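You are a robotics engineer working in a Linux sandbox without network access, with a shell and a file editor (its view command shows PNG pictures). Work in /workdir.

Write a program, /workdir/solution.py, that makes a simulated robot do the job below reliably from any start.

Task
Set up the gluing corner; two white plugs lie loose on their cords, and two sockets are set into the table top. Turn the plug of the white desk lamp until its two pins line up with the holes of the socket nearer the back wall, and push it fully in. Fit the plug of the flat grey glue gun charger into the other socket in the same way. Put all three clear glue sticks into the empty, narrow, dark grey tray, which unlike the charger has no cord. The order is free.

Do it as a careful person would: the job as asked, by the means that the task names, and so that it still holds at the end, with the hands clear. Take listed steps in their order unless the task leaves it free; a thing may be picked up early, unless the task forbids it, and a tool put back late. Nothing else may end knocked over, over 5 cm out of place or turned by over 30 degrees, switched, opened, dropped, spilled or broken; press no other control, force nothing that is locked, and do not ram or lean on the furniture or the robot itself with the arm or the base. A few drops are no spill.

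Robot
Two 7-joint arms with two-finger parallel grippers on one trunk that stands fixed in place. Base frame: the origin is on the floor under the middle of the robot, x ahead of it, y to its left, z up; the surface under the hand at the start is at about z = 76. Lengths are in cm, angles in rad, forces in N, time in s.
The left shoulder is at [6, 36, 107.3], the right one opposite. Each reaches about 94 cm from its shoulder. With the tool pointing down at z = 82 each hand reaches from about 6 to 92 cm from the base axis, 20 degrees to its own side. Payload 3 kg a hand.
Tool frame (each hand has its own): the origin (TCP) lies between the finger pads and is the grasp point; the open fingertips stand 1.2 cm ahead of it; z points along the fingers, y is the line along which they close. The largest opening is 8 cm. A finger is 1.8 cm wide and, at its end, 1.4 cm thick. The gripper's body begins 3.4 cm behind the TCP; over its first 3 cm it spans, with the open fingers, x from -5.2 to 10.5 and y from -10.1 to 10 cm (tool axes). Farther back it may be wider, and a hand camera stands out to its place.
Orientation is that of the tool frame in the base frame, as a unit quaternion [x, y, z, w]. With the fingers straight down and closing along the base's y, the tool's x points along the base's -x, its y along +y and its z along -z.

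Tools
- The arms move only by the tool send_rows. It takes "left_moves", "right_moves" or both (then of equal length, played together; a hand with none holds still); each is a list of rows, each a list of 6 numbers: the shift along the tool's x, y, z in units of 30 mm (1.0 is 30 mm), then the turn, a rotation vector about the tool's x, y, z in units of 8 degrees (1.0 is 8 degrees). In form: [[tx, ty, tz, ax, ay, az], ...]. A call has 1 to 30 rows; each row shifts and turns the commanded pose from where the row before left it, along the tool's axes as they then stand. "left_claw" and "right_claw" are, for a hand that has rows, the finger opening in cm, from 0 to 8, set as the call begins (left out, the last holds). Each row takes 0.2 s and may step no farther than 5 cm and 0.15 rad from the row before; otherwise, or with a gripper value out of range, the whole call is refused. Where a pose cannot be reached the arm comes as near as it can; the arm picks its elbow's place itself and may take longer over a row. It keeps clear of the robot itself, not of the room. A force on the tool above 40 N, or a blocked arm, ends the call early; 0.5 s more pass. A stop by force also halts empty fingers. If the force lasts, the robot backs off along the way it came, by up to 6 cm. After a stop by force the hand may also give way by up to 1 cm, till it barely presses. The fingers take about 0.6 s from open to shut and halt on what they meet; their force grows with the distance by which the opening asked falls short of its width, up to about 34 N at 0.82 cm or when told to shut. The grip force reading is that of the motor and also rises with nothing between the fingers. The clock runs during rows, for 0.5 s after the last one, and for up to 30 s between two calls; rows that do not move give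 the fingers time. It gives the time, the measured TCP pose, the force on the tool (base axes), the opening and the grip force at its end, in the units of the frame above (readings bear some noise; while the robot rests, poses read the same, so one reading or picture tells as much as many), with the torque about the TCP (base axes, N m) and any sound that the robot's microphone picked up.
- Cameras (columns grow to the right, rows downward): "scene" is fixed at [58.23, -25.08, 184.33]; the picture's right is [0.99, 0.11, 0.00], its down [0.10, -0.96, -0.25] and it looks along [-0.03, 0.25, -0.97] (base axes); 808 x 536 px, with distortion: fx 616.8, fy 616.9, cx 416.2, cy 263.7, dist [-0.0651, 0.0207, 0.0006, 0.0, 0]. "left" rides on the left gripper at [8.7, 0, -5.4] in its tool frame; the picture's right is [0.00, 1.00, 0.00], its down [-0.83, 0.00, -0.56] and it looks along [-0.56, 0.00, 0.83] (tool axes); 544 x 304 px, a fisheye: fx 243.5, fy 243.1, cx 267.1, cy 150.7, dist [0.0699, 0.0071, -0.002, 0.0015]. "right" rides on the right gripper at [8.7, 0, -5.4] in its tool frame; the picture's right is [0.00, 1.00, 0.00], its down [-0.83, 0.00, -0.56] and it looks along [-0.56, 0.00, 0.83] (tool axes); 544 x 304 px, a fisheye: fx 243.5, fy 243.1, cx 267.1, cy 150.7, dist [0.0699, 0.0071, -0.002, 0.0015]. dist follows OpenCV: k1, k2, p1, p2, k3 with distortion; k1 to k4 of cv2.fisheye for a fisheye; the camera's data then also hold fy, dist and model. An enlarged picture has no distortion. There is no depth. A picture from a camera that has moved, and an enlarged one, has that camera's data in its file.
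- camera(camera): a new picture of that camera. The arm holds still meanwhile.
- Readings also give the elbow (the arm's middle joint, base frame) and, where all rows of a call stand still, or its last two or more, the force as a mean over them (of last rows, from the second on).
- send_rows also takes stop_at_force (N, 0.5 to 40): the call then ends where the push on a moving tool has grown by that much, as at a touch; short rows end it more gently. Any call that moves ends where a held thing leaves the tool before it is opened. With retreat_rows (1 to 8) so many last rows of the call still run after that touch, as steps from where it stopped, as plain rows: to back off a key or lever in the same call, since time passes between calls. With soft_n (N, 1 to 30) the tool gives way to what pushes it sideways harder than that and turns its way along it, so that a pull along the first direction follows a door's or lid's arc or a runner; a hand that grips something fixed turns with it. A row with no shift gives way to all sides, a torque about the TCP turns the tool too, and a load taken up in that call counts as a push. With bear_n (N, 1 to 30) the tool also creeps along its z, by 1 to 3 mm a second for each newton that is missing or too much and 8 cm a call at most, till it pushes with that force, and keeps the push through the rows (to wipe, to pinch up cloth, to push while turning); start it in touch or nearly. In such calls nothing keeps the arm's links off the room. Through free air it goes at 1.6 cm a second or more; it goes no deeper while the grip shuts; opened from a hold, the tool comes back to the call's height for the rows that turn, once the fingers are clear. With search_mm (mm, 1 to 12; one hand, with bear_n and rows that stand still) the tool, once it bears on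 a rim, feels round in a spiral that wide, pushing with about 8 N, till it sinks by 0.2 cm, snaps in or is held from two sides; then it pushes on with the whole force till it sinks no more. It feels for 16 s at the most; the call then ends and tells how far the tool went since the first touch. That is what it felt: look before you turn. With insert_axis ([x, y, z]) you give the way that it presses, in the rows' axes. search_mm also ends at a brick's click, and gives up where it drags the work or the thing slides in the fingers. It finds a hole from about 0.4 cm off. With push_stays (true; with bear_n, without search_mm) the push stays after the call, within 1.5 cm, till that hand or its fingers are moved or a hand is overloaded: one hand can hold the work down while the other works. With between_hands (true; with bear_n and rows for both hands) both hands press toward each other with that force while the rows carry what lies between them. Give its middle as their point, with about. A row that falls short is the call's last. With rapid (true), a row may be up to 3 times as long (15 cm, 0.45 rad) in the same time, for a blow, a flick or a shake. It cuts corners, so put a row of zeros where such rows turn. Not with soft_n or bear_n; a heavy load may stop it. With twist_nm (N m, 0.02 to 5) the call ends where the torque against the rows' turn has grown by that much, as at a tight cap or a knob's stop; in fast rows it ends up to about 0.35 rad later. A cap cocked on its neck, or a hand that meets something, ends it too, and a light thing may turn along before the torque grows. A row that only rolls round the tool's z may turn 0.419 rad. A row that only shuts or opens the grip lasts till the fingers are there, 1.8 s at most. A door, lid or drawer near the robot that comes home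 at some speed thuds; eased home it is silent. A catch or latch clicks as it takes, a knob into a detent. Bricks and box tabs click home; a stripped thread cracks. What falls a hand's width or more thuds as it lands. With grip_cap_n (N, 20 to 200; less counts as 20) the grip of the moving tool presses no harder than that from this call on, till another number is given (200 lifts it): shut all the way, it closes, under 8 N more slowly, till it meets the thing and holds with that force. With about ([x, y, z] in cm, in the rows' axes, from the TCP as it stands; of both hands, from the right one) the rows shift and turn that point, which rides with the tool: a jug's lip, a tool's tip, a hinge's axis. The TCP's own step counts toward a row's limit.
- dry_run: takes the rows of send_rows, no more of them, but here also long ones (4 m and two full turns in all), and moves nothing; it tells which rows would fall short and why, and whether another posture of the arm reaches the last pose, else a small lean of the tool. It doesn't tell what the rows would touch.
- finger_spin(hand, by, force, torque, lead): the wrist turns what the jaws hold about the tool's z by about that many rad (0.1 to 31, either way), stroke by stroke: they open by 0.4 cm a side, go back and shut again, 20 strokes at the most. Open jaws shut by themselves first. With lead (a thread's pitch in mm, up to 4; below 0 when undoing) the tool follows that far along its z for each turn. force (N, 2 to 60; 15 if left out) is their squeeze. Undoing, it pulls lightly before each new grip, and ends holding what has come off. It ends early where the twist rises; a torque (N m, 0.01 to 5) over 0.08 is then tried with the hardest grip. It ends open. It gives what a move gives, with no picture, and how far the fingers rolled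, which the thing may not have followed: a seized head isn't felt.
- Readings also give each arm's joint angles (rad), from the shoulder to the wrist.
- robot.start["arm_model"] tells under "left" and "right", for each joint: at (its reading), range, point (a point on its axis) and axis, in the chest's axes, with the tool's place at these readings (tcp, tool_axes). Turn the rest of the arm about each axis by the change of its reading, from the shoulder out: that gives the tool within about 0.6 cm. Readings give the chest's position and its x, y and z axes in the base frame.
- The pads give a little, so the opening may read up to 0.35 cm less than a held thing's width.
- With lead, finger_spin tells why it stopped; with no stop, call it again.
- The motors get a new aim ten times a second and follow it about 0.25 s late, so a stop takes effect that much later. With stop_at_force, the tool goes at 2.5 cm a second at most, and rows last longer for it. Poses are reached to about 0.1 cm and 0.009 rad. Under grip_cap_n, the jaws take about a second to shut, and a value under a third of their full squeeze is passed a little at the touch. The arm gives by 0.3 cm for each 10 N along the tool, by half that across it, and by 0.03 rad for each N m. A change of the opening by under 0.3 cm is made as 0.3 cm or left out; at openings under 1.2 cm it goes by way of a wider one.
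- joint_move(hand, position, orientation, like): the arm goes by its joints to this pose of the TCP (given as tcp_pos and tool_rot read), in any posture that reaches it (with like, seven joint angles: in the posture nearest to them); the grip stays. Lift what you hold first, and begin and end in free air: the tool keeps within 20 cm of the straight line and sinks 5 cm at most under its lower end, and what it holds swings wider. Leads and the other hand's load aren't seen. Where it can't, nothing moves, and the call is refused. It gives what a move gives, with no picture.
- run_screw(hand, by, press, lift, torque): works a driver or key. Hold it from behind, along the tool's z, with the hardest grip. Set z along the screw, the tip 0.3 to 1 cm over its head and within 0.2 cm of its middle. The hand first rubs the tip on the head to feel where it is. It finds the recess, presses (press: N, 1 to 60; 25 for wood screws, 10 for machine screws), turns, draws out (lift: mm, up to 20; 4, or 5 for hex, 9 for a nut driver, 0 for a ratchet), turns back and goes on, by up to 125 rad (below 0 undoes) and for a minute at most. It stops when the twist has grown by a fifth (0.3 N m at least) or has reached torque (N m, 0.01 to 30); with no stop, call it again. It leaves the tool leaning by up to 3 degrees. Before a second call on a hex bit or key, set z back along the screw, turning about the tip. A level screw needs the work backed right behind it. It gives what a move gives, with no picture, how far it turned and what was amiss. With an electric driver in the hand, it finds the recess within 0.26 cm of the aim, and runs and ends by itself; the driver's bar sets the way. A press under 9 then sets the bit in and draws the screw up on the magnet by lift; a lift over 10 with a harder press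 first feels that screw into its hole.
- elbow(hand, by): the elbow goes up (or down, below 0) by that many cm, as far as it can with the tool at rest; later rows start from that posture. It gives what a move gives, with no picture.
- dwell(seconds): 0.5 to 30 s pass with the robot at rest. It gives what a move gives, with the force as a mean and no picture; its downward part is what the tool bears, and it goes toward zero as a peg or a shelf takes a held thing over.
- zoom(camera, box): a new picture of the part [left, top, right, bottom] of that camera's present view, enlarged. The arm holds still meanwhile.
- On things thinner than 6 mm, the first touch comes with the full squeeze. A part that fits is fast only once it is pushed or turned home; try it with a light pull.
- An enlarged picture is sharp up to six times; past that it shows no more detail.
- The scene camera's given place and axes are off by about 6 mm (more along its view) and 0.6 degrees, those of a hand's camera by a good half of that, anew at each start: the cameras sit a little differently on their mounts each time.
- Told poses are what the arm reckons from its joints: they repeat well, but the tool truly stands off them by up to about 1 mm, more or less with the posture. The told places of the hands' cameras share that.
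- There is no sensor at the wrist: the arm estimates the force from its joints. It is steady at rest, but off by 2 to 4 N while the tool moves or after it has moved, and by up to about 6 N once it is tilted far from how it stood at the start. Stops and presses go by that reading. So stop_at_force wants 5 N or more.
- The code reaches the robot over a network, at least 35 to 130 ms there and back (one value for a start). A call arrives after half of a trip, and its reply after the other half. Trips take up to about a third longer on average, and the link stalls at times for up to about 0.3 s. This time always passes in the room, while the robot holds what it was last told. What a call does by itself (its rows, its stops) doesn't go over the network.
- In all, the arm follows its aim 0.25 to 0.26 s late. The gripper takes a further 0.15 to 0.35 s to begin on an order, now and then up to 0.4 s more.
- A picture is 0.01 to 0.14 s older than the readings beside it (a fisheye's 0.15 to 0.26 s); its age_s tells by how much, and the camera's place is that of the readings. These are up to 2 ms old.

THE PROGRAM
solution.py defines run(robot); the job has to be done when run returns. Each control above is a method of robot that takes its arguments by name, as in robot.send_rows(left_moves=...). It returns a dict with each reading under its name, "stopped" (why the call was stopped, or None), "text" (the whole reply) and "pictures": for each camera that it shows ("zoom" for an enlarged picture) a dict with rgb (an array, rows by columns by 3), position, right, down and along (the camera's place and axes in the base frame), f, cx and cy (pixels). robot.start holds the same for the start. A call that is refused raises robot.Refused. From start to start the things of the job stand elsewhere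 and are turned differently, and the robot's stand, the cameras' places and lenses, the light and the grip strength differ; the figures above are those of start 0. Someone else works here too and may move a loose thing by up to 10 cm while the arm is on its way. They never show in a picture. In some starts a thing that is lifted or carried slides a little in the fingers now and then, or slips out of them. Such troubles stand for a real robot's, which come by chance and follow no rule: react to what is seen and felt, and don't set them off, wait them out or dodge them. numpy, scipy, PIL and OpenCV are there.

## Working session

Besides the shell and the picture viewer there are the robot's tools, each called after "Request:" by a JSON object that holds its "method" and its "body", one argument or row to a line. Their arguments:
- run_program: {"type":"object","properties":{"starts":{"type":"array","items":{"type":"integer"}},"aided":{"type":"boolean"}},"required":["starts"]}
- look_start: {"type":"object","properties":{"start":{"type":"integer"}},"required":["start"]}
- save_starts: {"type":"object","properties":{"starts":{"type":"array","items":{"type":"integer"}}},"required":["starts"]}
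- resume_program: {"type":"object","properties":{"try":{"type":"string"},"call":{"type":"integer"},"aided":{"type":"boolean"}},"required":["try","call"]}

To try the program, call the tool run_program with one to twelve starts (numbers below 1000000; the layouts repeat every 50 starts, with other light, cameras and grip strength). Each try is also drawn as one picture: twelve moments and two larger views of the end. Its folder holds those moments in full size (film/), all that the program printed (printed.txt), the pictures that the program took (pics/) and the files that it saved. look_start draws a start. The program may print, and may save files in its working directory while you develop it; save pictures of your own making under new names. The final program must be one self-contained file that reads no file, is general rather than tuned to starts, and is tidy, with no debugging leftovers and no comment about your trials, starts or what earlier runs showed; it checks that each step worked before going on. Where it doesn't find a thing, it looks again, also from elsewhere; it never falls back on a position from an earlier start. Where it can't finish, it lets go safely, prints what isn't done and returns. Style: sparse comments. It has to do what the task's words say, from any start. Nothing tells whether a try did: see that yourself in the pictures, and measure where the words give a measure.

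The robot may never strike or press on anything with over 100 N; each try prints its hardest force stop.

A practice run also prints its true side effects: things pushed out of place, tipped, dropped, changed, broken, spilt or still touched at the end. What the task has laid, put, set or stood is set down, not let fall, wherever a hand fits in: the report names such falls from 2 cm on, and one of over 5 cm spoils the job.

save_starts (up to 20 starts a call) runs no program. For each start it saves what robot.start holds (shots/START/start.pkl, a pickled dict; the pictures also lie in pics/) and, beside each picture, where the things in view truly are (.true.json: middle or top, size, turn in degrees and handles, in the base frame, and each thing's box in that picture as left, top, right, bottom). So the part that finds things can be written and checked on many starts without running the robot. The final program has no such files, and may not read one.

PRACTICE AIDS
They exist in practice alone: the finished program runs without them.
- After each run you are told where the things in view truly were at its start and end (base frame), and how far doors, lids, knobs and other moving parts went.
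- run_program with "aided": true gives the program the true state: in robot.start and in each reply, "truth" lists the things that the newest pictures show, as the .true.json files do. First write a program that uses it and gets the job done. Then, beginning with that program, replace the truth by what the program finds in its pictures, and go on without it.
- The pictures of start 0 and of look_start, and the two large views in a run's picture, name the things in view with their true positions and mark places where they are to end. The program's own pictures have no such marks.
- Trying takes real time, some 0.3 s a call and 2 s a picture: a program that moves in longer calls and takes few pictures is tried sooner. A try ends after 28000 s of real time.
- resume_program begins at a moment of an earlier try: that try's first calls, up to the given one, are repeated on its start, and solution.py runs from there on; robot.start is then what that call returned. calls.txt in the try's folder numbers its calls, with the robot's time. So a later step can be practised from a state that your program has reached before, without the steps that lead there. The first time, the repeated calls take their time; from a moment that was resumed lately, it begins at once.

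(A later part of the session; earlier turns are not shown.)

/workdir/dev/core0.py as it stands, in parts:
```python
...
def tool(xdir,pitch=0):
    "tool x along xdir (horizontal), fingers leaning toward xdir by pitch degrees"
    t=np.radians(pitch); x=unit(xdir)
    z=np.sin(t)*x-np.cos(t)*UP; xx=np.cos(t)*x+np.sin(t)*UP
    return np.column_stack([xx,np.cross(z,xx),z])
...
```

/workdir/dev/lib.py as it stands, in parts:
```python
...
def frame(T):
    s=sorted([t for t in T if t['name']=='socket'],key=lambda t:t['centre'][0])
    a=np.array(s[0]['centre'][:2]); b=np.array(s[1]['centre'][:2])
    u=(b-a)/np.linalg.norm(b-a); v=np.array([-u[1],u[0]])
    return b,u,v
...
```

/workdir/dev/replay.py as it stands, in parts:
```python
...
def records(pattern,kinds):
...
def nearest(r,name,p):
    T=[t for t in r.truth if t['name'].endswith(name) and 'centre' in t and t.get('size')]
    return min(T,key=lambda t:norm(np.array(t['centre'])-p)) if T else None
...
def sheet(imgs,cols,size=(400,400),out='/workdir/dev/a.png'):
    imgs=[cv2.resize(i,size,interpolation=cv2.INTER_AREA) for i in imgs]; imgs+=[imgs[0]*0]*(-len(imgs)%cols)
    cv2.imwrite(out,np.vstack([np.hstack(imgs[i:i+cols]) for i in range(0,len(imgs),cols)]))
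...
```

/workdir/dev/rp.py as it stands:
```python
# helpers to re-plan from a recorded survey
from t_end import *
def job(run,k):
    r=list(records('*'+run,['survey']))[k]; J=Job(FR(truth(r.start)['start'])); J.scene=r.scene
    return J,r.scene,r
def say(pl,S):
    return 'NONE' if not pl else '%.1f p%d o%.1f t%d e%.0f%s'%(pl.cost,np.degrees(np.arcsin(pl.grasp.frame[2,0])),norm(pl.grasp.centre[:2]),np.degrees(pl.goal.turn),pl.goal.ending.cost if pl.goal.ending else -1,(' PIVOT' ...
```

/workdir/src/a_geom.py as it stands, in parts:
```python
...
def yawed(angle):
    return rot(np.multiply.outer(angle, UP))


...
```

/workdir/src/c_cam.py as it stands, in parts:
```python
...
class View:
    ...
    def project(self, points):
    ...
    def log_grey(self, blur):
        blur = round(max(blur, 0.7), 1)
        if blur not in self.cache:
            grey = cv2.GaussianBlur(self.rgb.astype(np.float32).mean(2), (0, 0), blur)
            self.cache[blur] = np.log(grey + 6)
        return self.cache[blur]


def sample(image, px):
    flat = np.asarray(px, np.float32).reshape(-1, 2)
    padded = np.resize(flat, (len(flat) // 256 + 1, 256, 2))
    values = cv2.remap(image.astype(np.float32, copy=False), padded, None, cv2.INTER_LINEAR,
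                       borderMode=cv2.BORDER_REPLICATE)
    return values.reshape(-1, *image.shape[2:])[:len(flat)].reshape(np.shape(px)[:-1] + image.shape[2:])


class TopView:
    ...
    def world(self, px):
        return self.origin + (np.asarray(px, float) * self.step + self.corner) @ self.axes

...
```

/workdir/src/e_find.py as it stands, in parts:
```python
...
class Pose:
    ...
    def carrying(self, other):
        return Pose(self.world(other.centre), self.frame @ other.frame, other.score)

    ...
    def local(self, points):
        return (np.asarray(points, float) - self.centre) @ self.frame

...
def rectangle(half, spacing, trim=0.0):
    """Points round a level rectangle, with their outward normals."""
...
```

```bash
cd /workdir && cat src/c_cam.py; sed -n '/def sticks_in/,/^    def [a-z_]*(self, name/p' src/i_scene.py | head -70; sed -n 320,380p src/e_find.py; cat dev/replay.py; sed -n 295,312p src/j_job.py
```

```text
# ---------------------------------------------------------------- pictures

class View:
    """One picture with its camera."""

    def __init__(self, data):
        self.rgb = data.get("rgb")
        self.position = np.array(data["position"], float)
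        axes = np.array([data["right"], data["down"], data["along"]], float)
        self.axes = Rotation.from_matrix(axes).as_matrix()
        self.focal = np.array([data["f"], data.get("fy", data["f"])])
        self.centre = np.array([data["cx"], data["cy"]])
        self.model, self.dist = data.get("model"), data.get("dist")
        self.size = np.array(self.rgb.shape[1::-1])
        self.cache = {}

    def corrected(self, shift, turn):
        """Applies a mounting error, given in the camera's own axes."""
        view = copy.copy(self)
        view.position, view.axes = self.position + shift @ self.axes, rot(-turn) @ self.axes
        return view

    def project(self, points):
        x, y, z = np.moveaxis((np.asarray(points, float) - self.position) @ self.axes.T, -1, 0)
        k = self.dist
        if self.model == "fisheye":
            r = np.maximum(np.hypot(x, y), 1e-9)
            t = np.arctan2(r, z)
            scale = t * (1 + k[0] * t ** 2 + k[1] * t ** 4 + k[2] * t ** 6 + k[3] * t ** 8) / r
            a, b = x * scale, y * scale
        else:
            z = np.maximum(z, 1e-3)
            a, b = x / z, y / z
            if self.model == "radial":
                r2 = np.minimum(a * a + b * b, 2.5)
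                gain = 1 + k[0] * r2 + k[1] * r2 ** 2 + k[4] * r2 ** 3
                a, b = (a * gain + 2 * k[2] * a * b + k[3] * (r2 + 2 * a * a),
                        b * gain + k[2] * (r2 + 2 * b * b) + 2 * k[3] * a * b)
        return np.stack([a, b], -1) * self.focal + self.centre

    def shows(self, points, border=2):
        px = self.project(points)
        return ((px > border) & (px < self.size - 1 - border)).all(-1)

    def pixel(self, point):
        """Width of a pixel, in cm, at that point."""
        return abs(dot(np.asarray(point) - self.position, self.axes[2])) / self.focal[0]

    def at_height(self, points, z):
        """Where the sight lines through these points meet the height z."""
        ray = np.asarray(points, float) - self.position
        return self.position + ray * ((z - self.position[2]) / ray[..., 2])[..., None]

    def log_grey(self, blur):
        blur = round(max(blur, 0.7), 1)
        if blur not in self.cache:
            grey = cv2.GaussianBlur(self.rgb.astype(np.float32).mean(2), (0, 0), blur)
            self.cache[blur] = np.log(grey + 6)
        return self.cache[blur]


def sample(image, px):
    flat = np.asarray(px, np.float32).reshape(-1, 2)
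    padded = np.resize(flat, (len(flat) // 256 + 1, 256, 2))
    values = cv2.remap(image.astype(np.float32, copy=False), padded, None, cv2.INTER_LINEAR,
                       borderMode=cv2.BORDER_REPLICATE)
    return values.reshape(-1, *image.shape[2:])[:len(flat)].reshape(np.shape(px)[:-1] + image.shape[2:])


class TopView:
    """Pictures redrawn as seen from straight above, on the level plane through origin."""

    def __init__(self, views, origin, angle, x_range, y_range, step):
        self.origin, self.step, self.angle = np.asarray(origin, float), step, angle
        self.axes = yawed(angle).T[:2]
        self.corner = np.array([x_range[0], y_range[0]])
        self.eye = views[0].position
        xs, ys = np.arange(*x_range, step), np.arange(*y_range, step)
        points = self.origin + xs[None, :, None] * self.axes[0] + ys[:, None, None] * self.axes[1]
        total = np.zeros(points.shape, np.float32)
        weight = np.zeros(points.shape[:2], np.float32)
        for view in views:
            px = view.project(points).astype(np.float32)
            inset = np.minimum(px, view.size - 1 - px).min(-1)
            if inset.max() <= 1:
                continue
            pixel = view.pixel(points[inset > 1].mean(0))
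            rgb = view.rgb.astype(np.float32)
            if step > 1.3 * pixel:
                rgb = cv2.GaussianBlur(rgb, (0, 0), 0.45 * step / pixel)
            part = cv2.remap(rgb, px[..., 0], px[..., 1], cv2.INTER_LINEAR)
            share = (np.clip((inset - 1) / 25, 0, 1) / pixel ** 4).astype(np.float32)
            total += part * share[..., None]
            weight += share
        self.seen = weight > 0
        self.rgb = total / np.maximum(weight, 1e-9)[..., None]
        self.rgb[~self.seen] = np.median(self.rgb[self.seen], axis=0) if self.seen.any() else 1
        self.grey = np.log(self.rgb.mean(2) + 6)
        self.blue = np.log((self.rgb[..., 1:].mean(2) + 6) / (self.rgb[..., 0] + 6))

    def world(self, px):
        return self.origin + (np.asarray(px, float) * self.step + self.corner) @ self.axes

    def pixels(self, points):
        """Where points show in this view, their height above its plane allowed for."""
        ray = np.asarray(points, float) - self.eye
        on_plane = self.eye + ray * ((self.origin[2] - self.eye[2]) / ray[..., 2])[..., None]
        return ((on_plane - self.origin) @ self.axes.T - self.corner) / self.step

    def blurred(self, cm, image=None):
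        return cv2.GaussianBlur(self.grey if image is None else image, (0, 0), cm / self.step)

    def grid(self):
        rows, columns = np.indices(self.grey.shape)
        return self.world(np.stack([columns, rows], -1))


    def sticks_in(self, top, views, count, known=()):
        """Likely sticks lying in a top view, the surest first."""
        sticks, boxes = [], [box for box in (self.tray, self.devices.get("charger")) if box]
        for guess in (*known, *stick_candidates(top, self.bare(top.grid()), np.radians(np.arange(0, 180, 2.5)), count)):
            stick = fit_stick(views.showing(guess.centre, 7), guess)
            line = stick.world(np.outer(np.arange(-4, 5), [1, 0, 0]))
            stick.score *= min(guess.score / 0.55, 1) * min(self.bare(line).mean() + 0.35, 1) * 0.7 ** self.doubt(stick)
            if any(flat_gap(box, TRAY_HALF, line).max() < 2.4 for box in boxes):
                stick.score *= 0.5
            sticks.append(stick)
        note("sticks", [(self.table.local(s.centre)[:2].round(1).tolist(), round(float(s.score), 2)) for s in sticks])  # dbg
        return sorted((stick for stick in sticks if stick.score > 0.45), key=lambda stick: -stick.score)

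    def read_sticks(self, views, least):
        top = table_view(views, self.table, TABLE_Z + STICK_RADIUS, 0.1, (-76, -24), (-12, 64))
        self.sticks = [stick for stick in self.sticks_in(top, views, 8) if stick.score > least]


    x, _ = climb(score(FINE_PLUG, 0.08), x, [0.08, 0.05, 0.08, 0.03, 0.04, 0.03], 9)
    x, values = climb(score(FINE_PLUG, 0), x[:6], [0.03, 0.02, 0.03, 0.005, 0.02, 0.005], 12, 60, 0.8)
    centres, frames = pose(x)
    return Pose(centres[0], frames[0], values[0])


def faint_marks(top, free):
    """Fine detail of the plain surface, and a mask of where the surface is plain."""
    scaled = np.clip((top.grey - np.median(top.grey[free])) * 100 + 170, 0, 255).astype(np.uint8)
    coarse = cv2.medianBlur(scaled, 2 * int(1.0 / top.step) + 1)
    jump = cv2.morphologyEx(coarse, cv2.MORPH_GRADIENT, np.ones((2 * int(0.2 / top.step) + 1,) * 2))
    tint = top.blurred(0.15, top.blue)
    plain = free & top.seen & (jump < 11) & (np.abs(scaled - coarse.astype(int)) < 28)
    plain &= ndimage.binary_erosion(np.abs(tint - np.percentile(tint[free], 65)) < 0.08, border_value=1,
                                    iterations=int(0.2 / top.step) + 1)
    parts, _ = ndimage.label(plain)
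    plain &= (np.bincount(parts.ravel()) * top.step ** 2 > 15)[parts]
    weight = plain.astype(np.float32)
    fine, wide = (top.blurred(cm, top.grey * weight) / (top.blurred(cm, weight) + 1e-6) for cm in (0.08, 0.35))
    return (fine - wide) * weight, weight


def stick_candidates(top, free, angles, count):
    """Faint straight marks that are as long as a glue stick and end there."""
    fine, weight = faint_marks(top, free)
    if not weight.any():
        return []
    noise = np.median(np.abs(fine[weight > 0]))
    height, width = fine.shape
    size = int(np.hypot(height, width))
    cells = lambda cm: int(round(cm / top.step))
    across = lambda image: cv2.blur(image, (1, cells(0.55) * 2 + 1))
    maps = []
    for angle in angles:
        warp = cv2.getRotationMatrix2D((width / 2, height / 2), np.degrees(angle - top.angle), 1)
        warp[:, 2] += (size - np.array([width, height])) / 2
        piece, valid = (cv2.blur(cv2.warpAffine(image, warp, (size, size)), (cells(1.0) * 2 + 1, 1))
                        for image in (fine, weight))
        inner, known = ([np.roll(image, cells(at), 1) for at in (-4, -2, 0, 2, 4)] for image in (piece, valid))
        mean, share = sum(inner) / np.maximum(sum(known), 3), across(sum(known) / 5)
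        power = across(mean * mean)
        misfit = across(sum((part - mean * w) ** 2 for part, w in zip(inner, known))) / 5
        beyond = sum(np.abs(across(np.roll(piece, cells(at), 1) * mean)) for at in (-6.4, 6.4))
        beside = np.minimum(np.roll(power, cells(1.3), 0), np.roll(power, -cells(1.3), 0))
        value = (power - misfit - beyond) / (power + 2 * beside + noise ** 2 + (power / 0.04) ** 2 + 1e-9)
        value *= power / (cv2.dilate(power, np.ones((cells(2), 1))) + 1e-12) * np.minimum(share + 0.1, 1)
        maps.append(cv2.warpAffine(value, warp, (width, height), flags=cv2.WARP_INVERSE_MAP | 1) * free)
    found = []
    for stick in peaks(top, np.array(maps), angles, 1.2, 4 * count):
        if all(segment_gap(stick, other) > 1.0 for other in found):
            found.append(stick)
    return found[:count]


def segment_gap(a, b):
    """Mean distance of one stick's middle part from another stick's line."""
    local = b.local(a.world(np.outer((-2, 0, 2), [1, 0, 0])))
    return box_distance(local[:, :2], np.array([STICK_HALF, 0])).mean()


def fit_stick(view, guess):
import sys,time,pickle,types; sys.path.insert(0,'/workdir/dev')
from data import *
exec(src())
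def note(*a): pass
check=dump=note_call=note
np.set_printoptions(precision=2,suppress=True,linewidth=170)
def records(pattern,kinds):
    for run in sorted(glob.glob(f'/workdir/runs/{pattern}')):
        if not os.path.exists(run+'/dump.pkl'): continue
        if not os.path.exists(run+'/keys.json'):
            json.dump({int(cv2.imread(f)[::7,::11].astype(int).sum()):f for f in glob.glob(run+'/pics/*.png')},open(run+'/keys.json','w'))
        keys=json.load(open(run+'/keys.json'))
        def make(x):
            t,v=x
            if t=='view':
                o=View.__new__(View); vars(o).update(v); o.cache={}; o.file=keys[str(v['key'])]; o.rgb=cv2.imread(o.file)[...,::-1].copy(); return o
            if t=='pose': return Pose(*v)
            if t=='scene':
                o=Scene(make(v['table'])); vars(o).update({k:make(w) for k,w in v.items()}); return o
            if t=='dict': return {k:make(w) for k,w in v.items()}
            if t=='list': return [make(w) for w in v]
            return v
        with open(run+'/dump.pkl','rb') as f:
            while True:
                try: kind,n,tr,things=pickle.load(f)
                except EOFError: break
                if kind in kinds:
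                    try: r=types.SimpleNamespace(**make(things))
                    except (KeyError,TypeError): break
                    r.kind,r.n,r.truth,r.run=kind,n,tr or [],os.path.basename(run); r.start=int(run.split('start')[-1]); yield r
def nearest(r,name,p):
    T=[t for t in r.truth if t['name'].endswith(name) and 'centre' in t and t.get('size')]
    return min(T,key=lambda t:norm(np.array(t['centre'])-p)) if T else None
def draw_plug(view,pose,img=None,colour=(0,0,255)):
    img=view.rgb[...,::-1].copy() if img is None else img
    pts,w=FINE_PLUG.outline(pose.local(view.position)[None])[:2]
    for p in view.project(pose.world(pts[0][w[0]>0])): cv2.circle(img,(int(round(p[0])),int(round(p[1]))),1,colour,-1)
    return img
def sheet(imgs,cols,size=(400,400),out='/workdir/dev/a.png'):
    imgs=[cv2.resize(i,size,interpolation=cv2.INTER_AREA) for i in imgs]; imgs+=[imgs[0]*0]*(-len(imgs)%cols)
    cv2.imwrite(out,np.vstack([np.hstack(imgs[i:i+cols]) for i in range(0,len(imgs),cols)]))
def label(img,text,s=0.8): cv2.putText(img,str(text),(5,int(28*s)),0,s,(0,255,255),2); return img
        self.let_go()

    def put_back(self, goals=()):
        """Sets down what the hand holds, where it was picked up or at one of these places near there."""
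        load, arm = self.load, self.load.arm
        arm.grip(0)
        if arm.gap < 0.25:
            return
        home = min(goals_at(load.pose, load.origin), key=lambda goal: abs(arm.joints[6] - load.wrist - goal.turn))
        least = min((goal.cost for goal in goals), default=0)
        goals = [Goal(goal, goal.cost - least, goal.turn + home.turn) for goal in goals]
        if goals or norm(load.pose.centre - home.centre) > 0.5:
            try:
                return self.set_down([*goals, Goal(home, 20, home.turn)])
            except Setback:
                arm.go(arm.pose.centre + (home.centre - load.pose.centre)[2] * UP, pace=0.3, stop_at_force=10)
        self.let_go()
```

```bash
cd /workdir && cat src/g_robot.py; grep -n "STICK" src/h_plan.py
```

```text
# ---------------------------------------------------------------- the robot

class Setback(Exception):
    """A step did not work out; the scene has to be looked at again."""

    weight = 1.0


class Slip(Setback):
    weight = 0.3


def waypoint(centre, frame):
    """A tool pose as six numbers: place, lean and azimuth."""
    swing, azimuth = swing_twist(frame)
    return np.concatenate([centre, swing[..., :2], azimuth[..., None]], -1)


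def waypoint_frame(point):
    return from_swing_twist(point[..., 3:] * [1, 1, 0], point[..., 5])


def near_turn(point, other):
    """The same waypoint, its azimuth counted within half a turn of another's."""
    return np.r_[point[:5], other[5] + wrap(point[5] - other[5])]


def step_count(a, b, shift, turn):
    return int(np.ceil(max(norm((b - a)[..., :3]).max() / shift, norm((b - a)[..., 3:]).max() / turn)))


class Rig:
    """Passes calls on to the robot and keeps its latest readings."""

    def __init__(self, robot):
        self.robot, self.state = robot, dict(robot.start)
        self.arms = [Arm(self, "right"), Arm(self, "left")]
        self.overhead = Camera(self, "scene")

    def call(self, name, **arguments):
        try:
            reply = getattr(self.robot, name)(**arguments)
        except self.robot.Refused as refusal:
            raise Setback(f"{name} was refused: {refusal}")
        if "clock" in reply:
            self.state = {key: value for key, value in self.state.items() if "mean" not in key}
            self.state.update(reply)
        note_call(name, arguments, reply)  # dbg
        return reply


class Camera:
    """Takes pictures and corrects them for the way the camera really sits."""

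    def __init__(self, rig, name):
        self.rig, self.name = rig, name
        self.shift, self.turn = np.zeros(3), np.zeros(3)
        self.wide = View(rig.state["pictures"][name])

    def present(self):
        return self.wide.corrected(self.shift, self.turn)

    def picture(self):
        self.wide = View(self.rig.call("camera", camera=self.name)["pictures"][self.name])
        return self.present()

    def enlarge(self, low, high):
        size = self.wide.size
        extent = np.minimum(high - low, size)
        low = np.clip(low, 0, size - extent)
        box = [int(value) for value in (*low, *(low + extent))]
        reply = self.rig.call("zoom", camera=self.name, box=box)
        return View(reply["pictures"]["zoom"]).corrected(self.shift, self.turn)

    def zoom(self, point, radius):
        view = self.present()
        middle = view.project(point)
        if not view.shows(point, -20):
            raise Setback(f"the {self.name} camera does not see the place")
        half = max(radius / norm(point - view.position) * view.focal[0] * 1.1, 45)
        half = half * np.array([1.5 if self.name == "scene" else 1, 1])
        return self.enlarge(middle - half, middle + half)

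    def tiles(self, points, detail):
        """A plain picture, and enlarged ones that cover these points with pixels of about that size."""
        view = self.picture()
        px = view.project(points[view.shows(points, 0)])
        if not len(px):
            return [view]
        side = min(1, detail / view.pixel(points.mean(0))) * view.size
        low, high = px.min(0) - 4, px.max(0) + 4
        counts = np.ceil((high - low) / side).astype(int)
        side = (high - low) / counts
        corners = [low + side * at for at in np.ndindex(*counts)]
        return [view] + [self.enlarge(corner - 5, corner + side + 5) for corner in corners
                         if ((px > corner) & (px < corner + side)).all(1).any()]


class HandCamera(Camera):
    def __init__(self, arm):
        super().__init__(arm.rig, arm.name)
        self.arm, self.calibrated = arm, False
        self.place, self.axes = arm.pose.local(self.wide.position), self.wide.axes @ arm.pose.frame

    def present(self):
        tool = self.arm.pose
        self.wide.position, self.wide.axes = tool.world(self.place), self.axes @ tool.frame.T
        return super().present()

    def calibrate(self):
        """Finds the camera's mounting error from the edges of the finger pads."""
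        if self.calibrated:
            return
        tool, gap = self.arm.pose, self.arm.gap
        view = self.zoom(tool.centre, gap / 2 + 1.8)
        edge_map = EdgeMap(view, tool.centre, gap / 2 + 2.3)
        ends = np.concatenate([(PAD_EDGES + [0, gap / 2, 0]) * [1, side, 1] for side in (-1, 1)])
        share = np.linspace(0.1, 0.9, 6)[:, None, None]
        points = tool.world(ends[:, 0] + share * (ends[:, 1] - ends[:, 0])).reshape(-1, 3)
        tangents = np.tile(unit(ends[:, 1] - ends[:, 0]) @ tool.frame.T, (6, 1))

        def score(x, slack):
            shift, turn = x[:, None, :3] @ view.axes, rot(x[:, 3:] @ view.axes)
            seen_at = (points - view.position - shift) @ turn + view.position
            doubt = norm(x[:, :3] / 0.35) ** 2 + norm(x[:, 3:] / 0.005) ** 2
            return edge_map.support(seen_at, tangents, slack).mean(1) - 0.002 * doubt

        x = np.zeros((5, 6))
        for slack, spread in ((0.2, 0.3), (0.08, 0.1), (0, 0.04)):
            x, values = climb(lambda x: score(x, slack), x, [spread] * 3 + [0.003] * 3, 9, 100)
        note("calibrate", self.name, x[0, :3], np.degrees(x[0, 3:]), values[0])  # dbg
        if values[0] > 0.4:
            self.shift, self.turn, self.calibrated = x[0, :3], x[0, 3:], True


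class Arm:
    def __init__(self, rig, name):
        self.rig, self.name = rig, name
        self.side = 1 if name == "left" else -1
        self.chain = Chain(rig.state["arm_model"][name], np.array(rig.state["chest position"]))
        self.camera = HandCamera(self)
        self.first = {"position": self.reading("tcp_pos").tolist(), "orientation": self.reading("tool_rot").tolist(),
                      "like": self.joints.tolist()}

    def reading(self, key):
        return np.array(self.rig.state[f"{self.name}_{key}"], float)

    @property
    def pose(self):
        return Pose(self.reading("tcp_pos"), Rotation.from_quat(self.reading("tool_rot")).as_matrix())

    @property
    def point(self):
        return waypoint(self.pose.centre, self.pose.frame)

    @property
    def joints(self):
        return self.reading("joint angles")

    @property
    def gap(self):
        return float(self.reading("finger_gap"))

    @property
    def force(self):
        return self.reading("mean force" if f"{self.name}_mean force" in self.rig.state else "ft_force")

    def send(self, rows, claw=None, **options):
        options[f"{self.name}_moves"] = np.asarray(rows, float).tolist()
        if claw is not None:
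            options[f"{self.name}_claw"] = float(claw)
        return self.rig.call("send_rows", **options)

    def grip(self, claw):
        self.send(np.zeros((1, 6)), claw)

    def follow(self, path, claw=None, pace=1.0, **options):
        """Moves through waypoints, the first of which is the present pose; True if it got to the end."""
        points = [path[0]]
        for a, b in zip(path[:-1], path[1:]):
            if norm(b - a) > 1e-4:
                points += list(np.linspace(a, b, step_count(a, b, 4 * pace, 0.13 * pace) + 1)[1:])
        points = np.array(points + points[-1:] * (len(points) == 1))
        while len(points) > 1:
            frames = waypoint_frame(points[:31])
            rows = np.concatenate([turned(inv(frames[:-1]), np.diff(points[:31, :3], axis=0)) / 3,
                                   np.degrees(rotvec(inv(frames[:-1]) @ frames[1:])) / 8], 1)
            reply = self.send(rows, claw, **options)
            if reply["stopped"]:
                return False
            short = re.search(r"out of reach.*?row (\d+)", reply["text"])
            points = points[max(int(short[1]), 1) if short else len(rows):].copy()
            if short:
                points[0] = near_turn(self.point, points[0])
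                if step_count(points[0], points[min(1, len(points) - 1)], 4.9, 0.145) > 1:
                    return False
        return True

    def go(self, centre, frame=None, claw=None, pace=1.0, **options):
        """A short, straight move."""
        goal = waypoint(np.asarray(centre, float), self.pose.frame if frame is None else frame)
        return self.follow([self.point, near_turn(goal, self.point)], claw, pace, **options)

    def withdraw(self):
        self.go(self.pose.centre + 3 * UP, pace=0.5)
        self.go(self.pose.centre + (HOVER - 3) * UP, claw=8.0, pace=0.3)

    def nudge(self, shift, **options):
        """Shifts the commanded pose, which under load is not the measured one, and rests there."""
        count = int(norm(shift) / 0.3) + 1
        row = np.r_[shift @ self.pose.frame / 3 / count, 0, 0, 0]
        return self.send([row] * count + [np.zeros(6)] * 2, **options)


174:STICK = Handling(pinches([0], (-15, 0, 15, 30, 42), (-3.5, -2, 0, 2, 3.5), 0.06,
177:STICK_NARROW, STICK_ASKEW = (Handling(STICK.grasps, opening, STICK.release, STICK.spheres, STICK.lifts)
```

```bash
cd /workdir && sed -n 150,182p src/h_plan.py; cd dev && cat > t20.py <<'EOF'
from rp import *
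imgs=[];n=0
R=[r for r in records('07[2-7]*',['tray'])]
print(len(R))
for r in R[::max(len(R)//12,1)][:12]:
    p=r.tool.carrying(r.held); t=nearest(r,'stick',p.centre)
    img=r.view.rgb[...,::-1].copy()
    T=np.array(t['centre'])
    for s in (-1,1):
        cv2.circle(img,tuple(r.view.project(T+s*5*p.frame[:,0]).round().astype(int).tolist()),4,(0,0,255),1)
    print(r.run,r.held.centre,r.held.frame[:,0],p.local(T),img.shape)
    imgs.append(img)
sheet(imgs,4,(400,400))
EOF
python3 t20.py
```

```text
    return [Pose(heading(axis) * offset + UP * height(pitch, offset), tool_frame(axis + flip, pitch),
                 1.5 * pitch ** 2 + offset_cost * abs(offset) ** 3)
            for axis in np.radians(axes) for flip in (0, np.pi) for pitch in np.radians(pitches) for offset in offsets]


FAR_LEANS = (0, 20, 32, 42, 52)
PLUG_SPHERES = [(0, 0, 0, 2.3), (0, 0, -2.2, 0.9), (0, -2.8, 0.15, 0.5)]
END_PINCHES = [Pose(0.15 * UP - 1.8 * grasp.frame[:, 2], grasp.frame, 12.0)
               for grasp in pinches([0], np.r_[-85:-20:10, 25:90:10], [0], 0.0, lambda *_: 0.0)]
PLUG = Handling(pinches([90], (-30, -20, -10, 0, 10, 18, 25, 32, 39, 45, 51), (-1.5, -1.1, -0.6, 0, 0.6, 1.1, 1.5),
                        1.5, lambda pitch, offset: 0.7 - 0.25 * abs(offset)) + END_PINCHES,
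                5.8, 4.8, PLUG_SPHERES, (82.5, 85.5))
PLUG_CORNERS = Handling(pinches([32, 45, 57, 90, 123, 135, 148], FAR_LEANS, (-1.0, 0, 1.0), 1.0, lambda *_: 0.4)
                        + [grasp for grasp in pinches([-15, 0, 15, 75, 90, 105], FAR_LEANS[2:], (-2.6, -2.1, 2.1, 2.6),
                                                      0.3, lambda *_: 0.5) if dot(grasp.centre, grasp.frame[:, 2]) < 0]
                        + [Pose(-back * grasp.frame[:, 2], grasp.frame, 1 + back ** 2) for back in (0.6, 1.4, 2.1)
                           for grasp in pinches([72, 90, 108], (62, 72, 82, 92, 102), [0], 0.0, lambda *_: 0.0)],
                        6.6, 6.6, PLUG_SPHERES, (80.5, 83.5))
PLUG_FALLEN = Handling([Pose(np.zeros(3), rot([0, side * roll, 0])).carrying(grasp) for side in (-1, 1)
                        for roll, offsets in ((0.4, [0]), (0.6, [0]), (0.75, [0]), (0.9, [0]), (1.57, [-1.3, 1.3]))
                        for grasp in pinches([75, 90, 105], (-20, *FAR_LEANS), offsets, 1.0, lambda *_: 0.5)]
                       + [Pose(grasp.centre, grasp.frame) for grasp in END_PINCHES],
                       5.8, 5.2, PLUG_SPHERES[:1], (81.5, 84.5))
CORD = Handling(pinches([-30, 0, 30], FAR_LEANS, [0], 0.0, lambda *_: 0.0), 3.6, 3.0, [(0, 0, 0, 0.3)], (78.5, 80.0))
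STICK = Handling(pinches([0], (-15, 0, 15, 30, 42), (-3.5, -2, 0, 2, 3.5), 0.06,
                         lambda pitch, offset: tip_depth(pitch) - 0.22),
                 2.6, 1.2, [(x, 0, 0, 0.4) for x in (-4.7, -2.3, 2.3, 4.7)], (81.3, 85.0, 92.0))
STICK_NARROW, STICK_ASKEW = (Handling(STICK.grasps, opening, STICK.release, STICK.spheres, STICK.lifts)
                             for opening in (1.5, 5.0))
LEANS, MOST_LEAN = np.radians(np.arange(-24, 49, 3.0)), np.radians(53)


def stretch_cost(spare):
12
077_start701 [-0.67  0.    1.04] [-0.87 -0.   -0.5 ] [ 0.27  0.06 -0.06] (544, 544, 3)
077_start701 [0.27 0.   1.18] [ 0.97 -0.   -0.26] [ 0.09 -0.03 -0.06] (544, 544, 3)
077_start701 [-0.7   0.    1.16] [ 0.87 -0.    0.5 ] [ 0.18 -0.07  0.  ] (544, 544, 3)
077_start703 [-0.57  0.    1.1 ] [-0.86 -0.   -0.5 ] [ 0.13 -0.01  0.03] (544, 544, 3)
077_start703 [-0.64  0.    1.08] [-0.87  0.   -0.5 ] [-1.24 -0.    0.01] (544, 544, 3)
077_start703 [-0.61  0.    1.07] [-0.87 -0.   -0.5 ] [-0.22 -0.01 -0.1 ] (544, 544, 3)
077_start705 [-0.7   0.    1.11] [-0.87 -0.   -0.49] [0.18 0.08 0.01] (544, 544, 3)
077_start705 [-0.62  0.    1.13] [ 0.87 -0.    0.5 ] [-0.44 -0.12  0.04] (544, 544, 3)
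077_start705 [-0.67  0.    1.03] [ 0.87 -0.01  0.5 ] [-0.15 -0.   -0.02] (544, 544, 3)
077_start710 [-0.67  0.    1.15] [0.87 0.   0.5 ] [-0.03  0.05  0.06] (544, 544, 3)
077_start710 [-0.6   0.    1.14] [-0.87  0.   -0.5 ] [-0.12  0.05 -0.16] (544, 544, 3)
077_start710 [-0.27  0.    1.1 ] [ 0.97 -0.    0.26] [ 0.29 -0.03  0.07] (544, 544, 3)
```

View /workdir/dev/a.png

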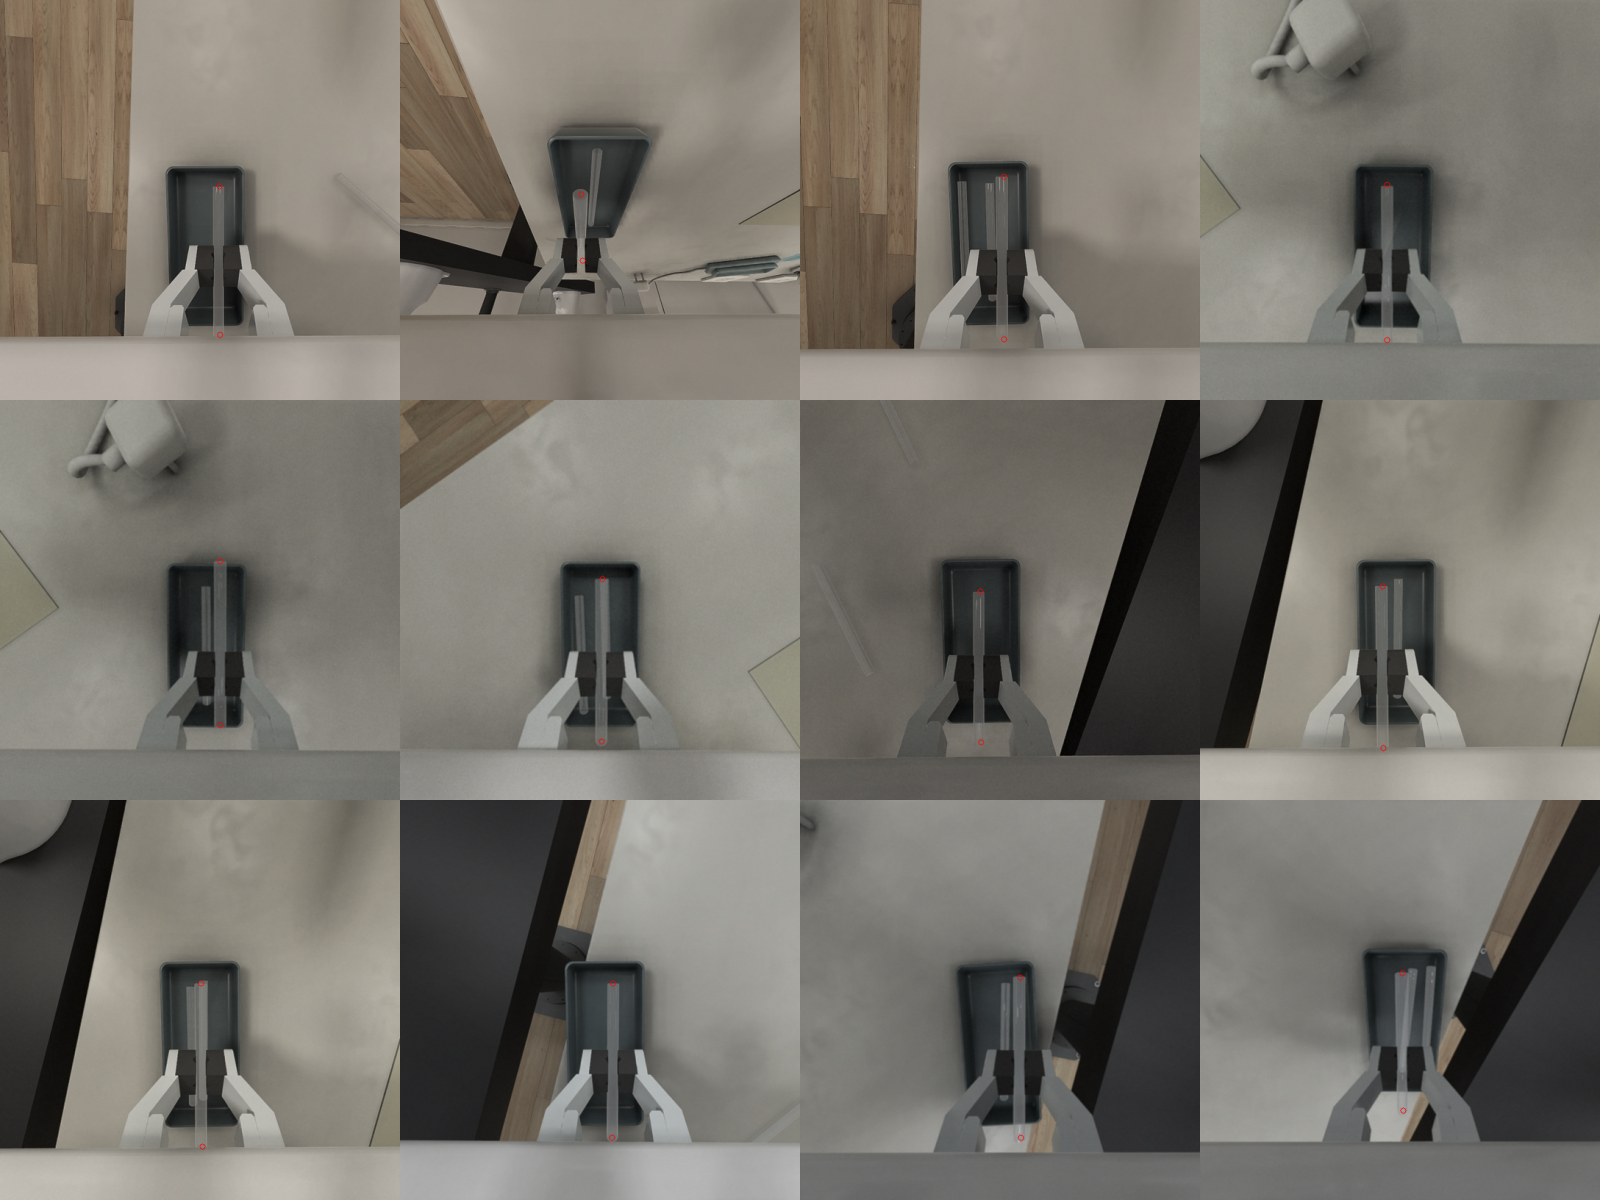

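```bash
cd /workdir && sed -n 1,42p src/e_find.py; grep -n "def flat_gap" -A4 src/*.py; cat dev/ed.py; cat dev/exp.py; cat dev/e9.py; cat dev/dbg.py | head -60
```

```text
# ---------------------------------------------------------------- finding things

SOCKET_SPACING = 19.5
PLATE_HALF = np.array([4.2, 4.2])
PLATE_Z = TABLE_Z + 0.9
HOLES = np.array([[0, -0.95, 0], [0, 0.95, 0]])
TRAY_HALF = np.array([6.5, 3.0, 0.9])
CHARGER_HALF = np.array([5.9, 3.3, 1.05])
CHARGER_RIMS = [((5.9, 3.3), -1.0), ((5.9, 3.3), 0.1), ((4.9, 2.85), 1.05), ((4.55, 2.5), 1.05)]
STICK_HALF, STICK_RADIUS = 5.0, 0.35
# Edges of a finger's black pad, y counted from its gripping face.
PAD_EDGES = np.array([[[0.88, 0.1, 0.93], [0.88, 0.93, 0.93]], [[0.88, 0.93, 0.73], [0.88, 0.93, -0.58]],
                      [[-0.88, 0.1, -0.58], [-0.88, 0.8, -0.58]], [[0.88, 0.8, -0.58], [-0.88, 0.8, -0.58]]])
# The hand's body hides from its camera what lies behind this edge.
PALM_EDGE = np.array([1.6, 0, -3.4])


class Pose:
    def __init__(self, centre, frame, score=0.0):
        self.centre, self.frame, self.score = np.array(centre, float), frame, score

    def world(self, local):
        return self.centre + np.asarray(local, float) @ self.frame.T

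    def carrying(self, other):
        return Pose(self.world(other.centre), self.frame @ other.frame, other.score)

    def inverse(self):
        return Pose(self.local(np.zeros(3)), self.frame.T, self.score)

    def raised(self, height):
        return Pose(self.centre + height * UP, self.frame, self.score)

    def local(self, points):
        return (np.asarray(points, float) - self.centre) @ self.frame

    @property
    def yaw(self):
        return bearing(self.frame[:, 1]) - np.pi / 2
Pose.tilt = property(lambda self: np.arccos(np.clip(self.frame[2, 2], -1, 1)))  # dbg


src/i_scene.py:27:def flat_gap(pose, half, points):
src/i_scene.py-28-    """Level distance of points from a thing's footprint."""
src/i_scene.py-29-    return box_distance(((points - pose.centre) @ yawed(pose.yaw))[..., :2], half[:2])
src/i_scene.py-30-
src/i_scene.py-31-
import os; os.chdir('/workdir')
def sub(p,a,b,n=1):
    s=open(p).read(); assert s.count(a)>=1,(p,a); open(p,'w').write(s.replace(a,b) if n==0 else s.replace(a,b,n))
def between(p,a,b,new):
    s=open(p).read(); i=s.index(a); j=s.index(b,i) if b else len(s); open(p,'w').write(s[:i]+new+s[j:])
A,B,C,D,E,F,G,H,I,J=['src/'+n+'.py' for n in 'a_geom b_kin c_cam d_fit e_find f_cord g_robot h_plan i_scene j_job'.split()]
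# exp.py SCRIPT [RUN SURVEY_INDEX]: experiment build; embeds the arm model, cameras and a recorded scene
import sys,glob,pickle,base64; sys.path.insert(0,'/workdir/dev')
from data import *
st=truth(0)['start']
keep={'arm_model':st['arm_model'],'chest position':st['chest position']}
scene=None
if len(sys.argv)>2:
    run=glob.glob('/workdir/runs/*'+sys.argv[2])[-1]; R=[]
    with open(run+'/dump.pkl','rb') as f:
        try:
            while True: R.append(pickle.load(f))
        except EOFError: pass
    scene=[r for r in R if r[0]=='survey'][int(sys.argv[3])][3][1]; keep['view']=scene['views'][1][0][1]; scene=scene['scene']
s=src()+open('/workdir/dev/dbg.py').read()+'''
import pickle,base64
_KEEP,_SCENE=pickle.loads(base64.b64decode(%r))
def _make(x):
    t,v=x
    if t=='pose': return Pose(*v)
    if t=='view': return None
    if t=='scene':
        o=Scene(_make(v['table'])); vars(o).update({k:_make(w) for k,w in v.items()}); return o
    if t=='dict': return {k:_make(w) for k,w in v.items()}
    if t=='list': return [_make(w) for w in v]
    return v
def tr(J,name,cam="right"):
    J.rig.call("camera",camera=cam)
    t=[t for t in _S["truth"] if t["name"].endswith(name) and "centre" in t]
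    return t[0] if t else None
def show(J,tag,name="lamp plug",cam="right"):
    t=tr(J,name,cam); a=J.rig.arms[0]
    note(tag,"gap %%.2f"%%a.gap,"F",a.force,"tcp",a.pose.centre,"yaw %%.0f"%%np.degrees(a.point[5]),t and (t["centre"],t["yaw"],t["tilt"],norm(np.array(t["centre"][:2])-[6,-36]))); return t
class _R:
    def __init__(s,robot):
        s.robot=robot; s.start={**robot.start,**robot.dwell(seconds=0.5),**_KEEP}
        s.start['pictures']={c:robot.camera(camera=c)['pictures'][c] for c in('scene','left','right')}
    def __getattr__(s,k): return getattr(s.robot,k)
def setup(robot):
    J=Job(_R(robot))
    if _SCENE:
        J.scene=_make(_SCENE)
        for n,h in J.scene.homes.items(): J.scene.plugs[n]=h
        J.scene.told_apart=bool(J.scene.homes); c=J.rig.overhead; v=_KEEP['view']; c.shift=c.wide.axes@(v['position']-c.wide.position); c.turn=-rotvec(v['axes']@c.wide.axes.T)
    else: J.find_table()
    J.stowed=3
    return J
def side(J,u=-38,v=12,z=88):
    a=J.rig.arms[1]; p=J.scene.table.world([u,v,0]); p[2]=z; out=bearing(J.scene.table.world([-3,6,0])-p)
    J.rig.call("joint_move",hand="left",position=p.tolist(),orientation=Rotation.from_matrix(tool_frame(out+np.pi,-0.6)).as_quat().tolist())
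def snap(J,tag="",r=7):
    a=J.rig.arms[0]; J.rig.arms[1].camera.zoom(a.pose.centre-2.5*UP,r); a.nudge(np.zeros(3)); note("snap",tag,J.scene.table.local(a.pose.centre),a.force)
def turn(J,uvz,deg,pace=0.6):
    a=J.rig.arms[0]; p=a.point; q=p.copy(); q[5]+=np.radians(deg)
    if uvz is not None: q[:3]=J.scene.table.world([uvz[0],uvz[1],0]); q[2]=uvz[2]
    return a.follow([p,q],pace=pace)
def cont(robot):
    J=setup(robot); J.find_table=J.measure_sockets=Scene.read_sticks=lambda *a,**k:None; J.scene.sticks=[]; J.scene.mirages=[]
    J.work(); print(J.undone())
''' % base64.b64encode(pickle.dumps((keep,scene)))+open(sys.argv[1]).read()
compile(s,'solution.py','exec'); open('/workdir/solution.py','w').write(s)
run = cont


import re as _re, time as _time
_S = {"clock": 0, "n": 0, "truth": None, "pic": 0}


def _fmt(x):
    if isinstance(x, np.ndarray): return "[" + " ".join(_fmt(v) for v in x) + "]"
    if isinstance(x, (float, np.floating)): return f"{x:.2f}"
    if isinstance(x, (list, tuple)): return "(" + " ".join(_fmt(v) for v in x) + ")"
    return str(x)


def note(*a):
    with open("log.txt", "a") as f:
        f.write(f"[{_S['n']} {_S['clock']:.0f}s] " + " ".join(_fmt(x) for x in a) + "\n")


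def note_call(name, arguments, reply):
    _S["n"] += 1
    _S["clock"] = reply.get("clock", _S["clock"])
    if reply.get("truth"): _S["truth"] = reply["truth"]
    if reply.get("stopped"): note("   stopped:", reply["stopped"][:110])
    for line in reply["text"].split("\n"):
        if name not in ("zoom", "camera") and not line.startswith(("left_", "right_", "chest", "clock", "right joints", "left joints", "stopped in", "stops so far", "hardest press")):
            note("   text:", line[:200])


def check(name, centre, frame=None):
    things = [t for t in _S["truth"] or [] if t["name"].endswith(name) and "centre" in t and t.get("size")]
    if not things: return
    t = min(things, key=lambda t: norm(np.array(t["centre"]) - centre))
    extra = [] if frame is None else ["yaw err", wrap(np.degrees(bearing(frame[:, 0])) - t["yaw"], 360 if "plug" in name else 180), "tilt", np.degrees(np.arccos(min(frame[2, 2], 1))), "true", t["tilt"]]
    note("      TRUTH", t["name"], "err", centre - t["centre"], "z", t["centre"][2], *extra)


def _plain(x):
    if isinstance(x, View):
        return ("view", {**{k: v for k, v in vars(x).items() if k not in ("rgb", "cache")}, "key": int(x.rgb[::7, ::11].astype(int).sum())})
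    if isinstance(x, Pose): return ("pose", (x.centre, x.frame, x.score))
    if isinstance(x, Scene): return ("scene", {k: _plain(v) for k, v in vars(x).items()})
    if isinstance(x, dict): return ("dict", {k: _plain(v) for k, v in x.items()})
    if isinstance(x, (list, tuple)): return ("list", [_plain(v) for v in x])
    return ("raw", x)


def dump(kind, **things):
    import pickle
    with open("dump.pkl", "ab") as f:
        pickle.dump((kind, _S["n"], _S["truth"], _plain(things)), f)
```

```bash
cd /workdir/dev && cat > t21.py <<'EOF'
from rp import *
import matplotlib
EOF
python3 t21.py 2>&1 | tail -1; cat > t21.py <<'EOF'
from rp import *
imgs=[]
for r in records('07[2-7]*',['tray']):
    held=r.held if r.held.frame[0,0]>0 else Pose(r.held.centre,r.held.frame@yawed(np.pi))
    p=r.tool.carrying(held); t=nearest(r,'stick',p.centre); e=p.local(t['centre'])[0]
    along=np.arange(-7,4.5,0.05); line=np.stack(np.broadcast_arrays(5+along[:,None],np.linspace(-.2,.2,5),0),-1)
    g=r.view.log_grey(1.0)
    grid=np.stack(np.meshgrid(np.linspace(-6,6,25),np.linspace(-2.5,2.5,11),[0]),-1).reshape(-1,3)
    dark=np.median(sample(g,r.view.project(r.tray.world(grid))))
    s=np.median(sample(g,r.view.project(p.world(line))),1)-dark
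    img=np.full((200,400,3),255,np.uint8); X=lambda a:((a+7)/11.5*400); Y=lambda v:150-v*100
    cv2.line(img,(0,150),(400,150),(200,200,200)); cv2.line(img,(0,100),(400,100),(200,200,200)); cv2.line(img,(int(X(e)),0),(int(X(e)),200),(0,0,255))
    cv2.polylines(img,[np.stack([X(along),Y(s)],1).astype(np.int32)],False,(0,0,0)); cv2.rectangle(img,(0,0),(399,199),(0,0,0)); imgs.append(img)
sheet(imgs,4,(400,200))
EOF
python3 t21.py
```

```text
ModuleNotFoundError: No module named 'matplotlib'
```

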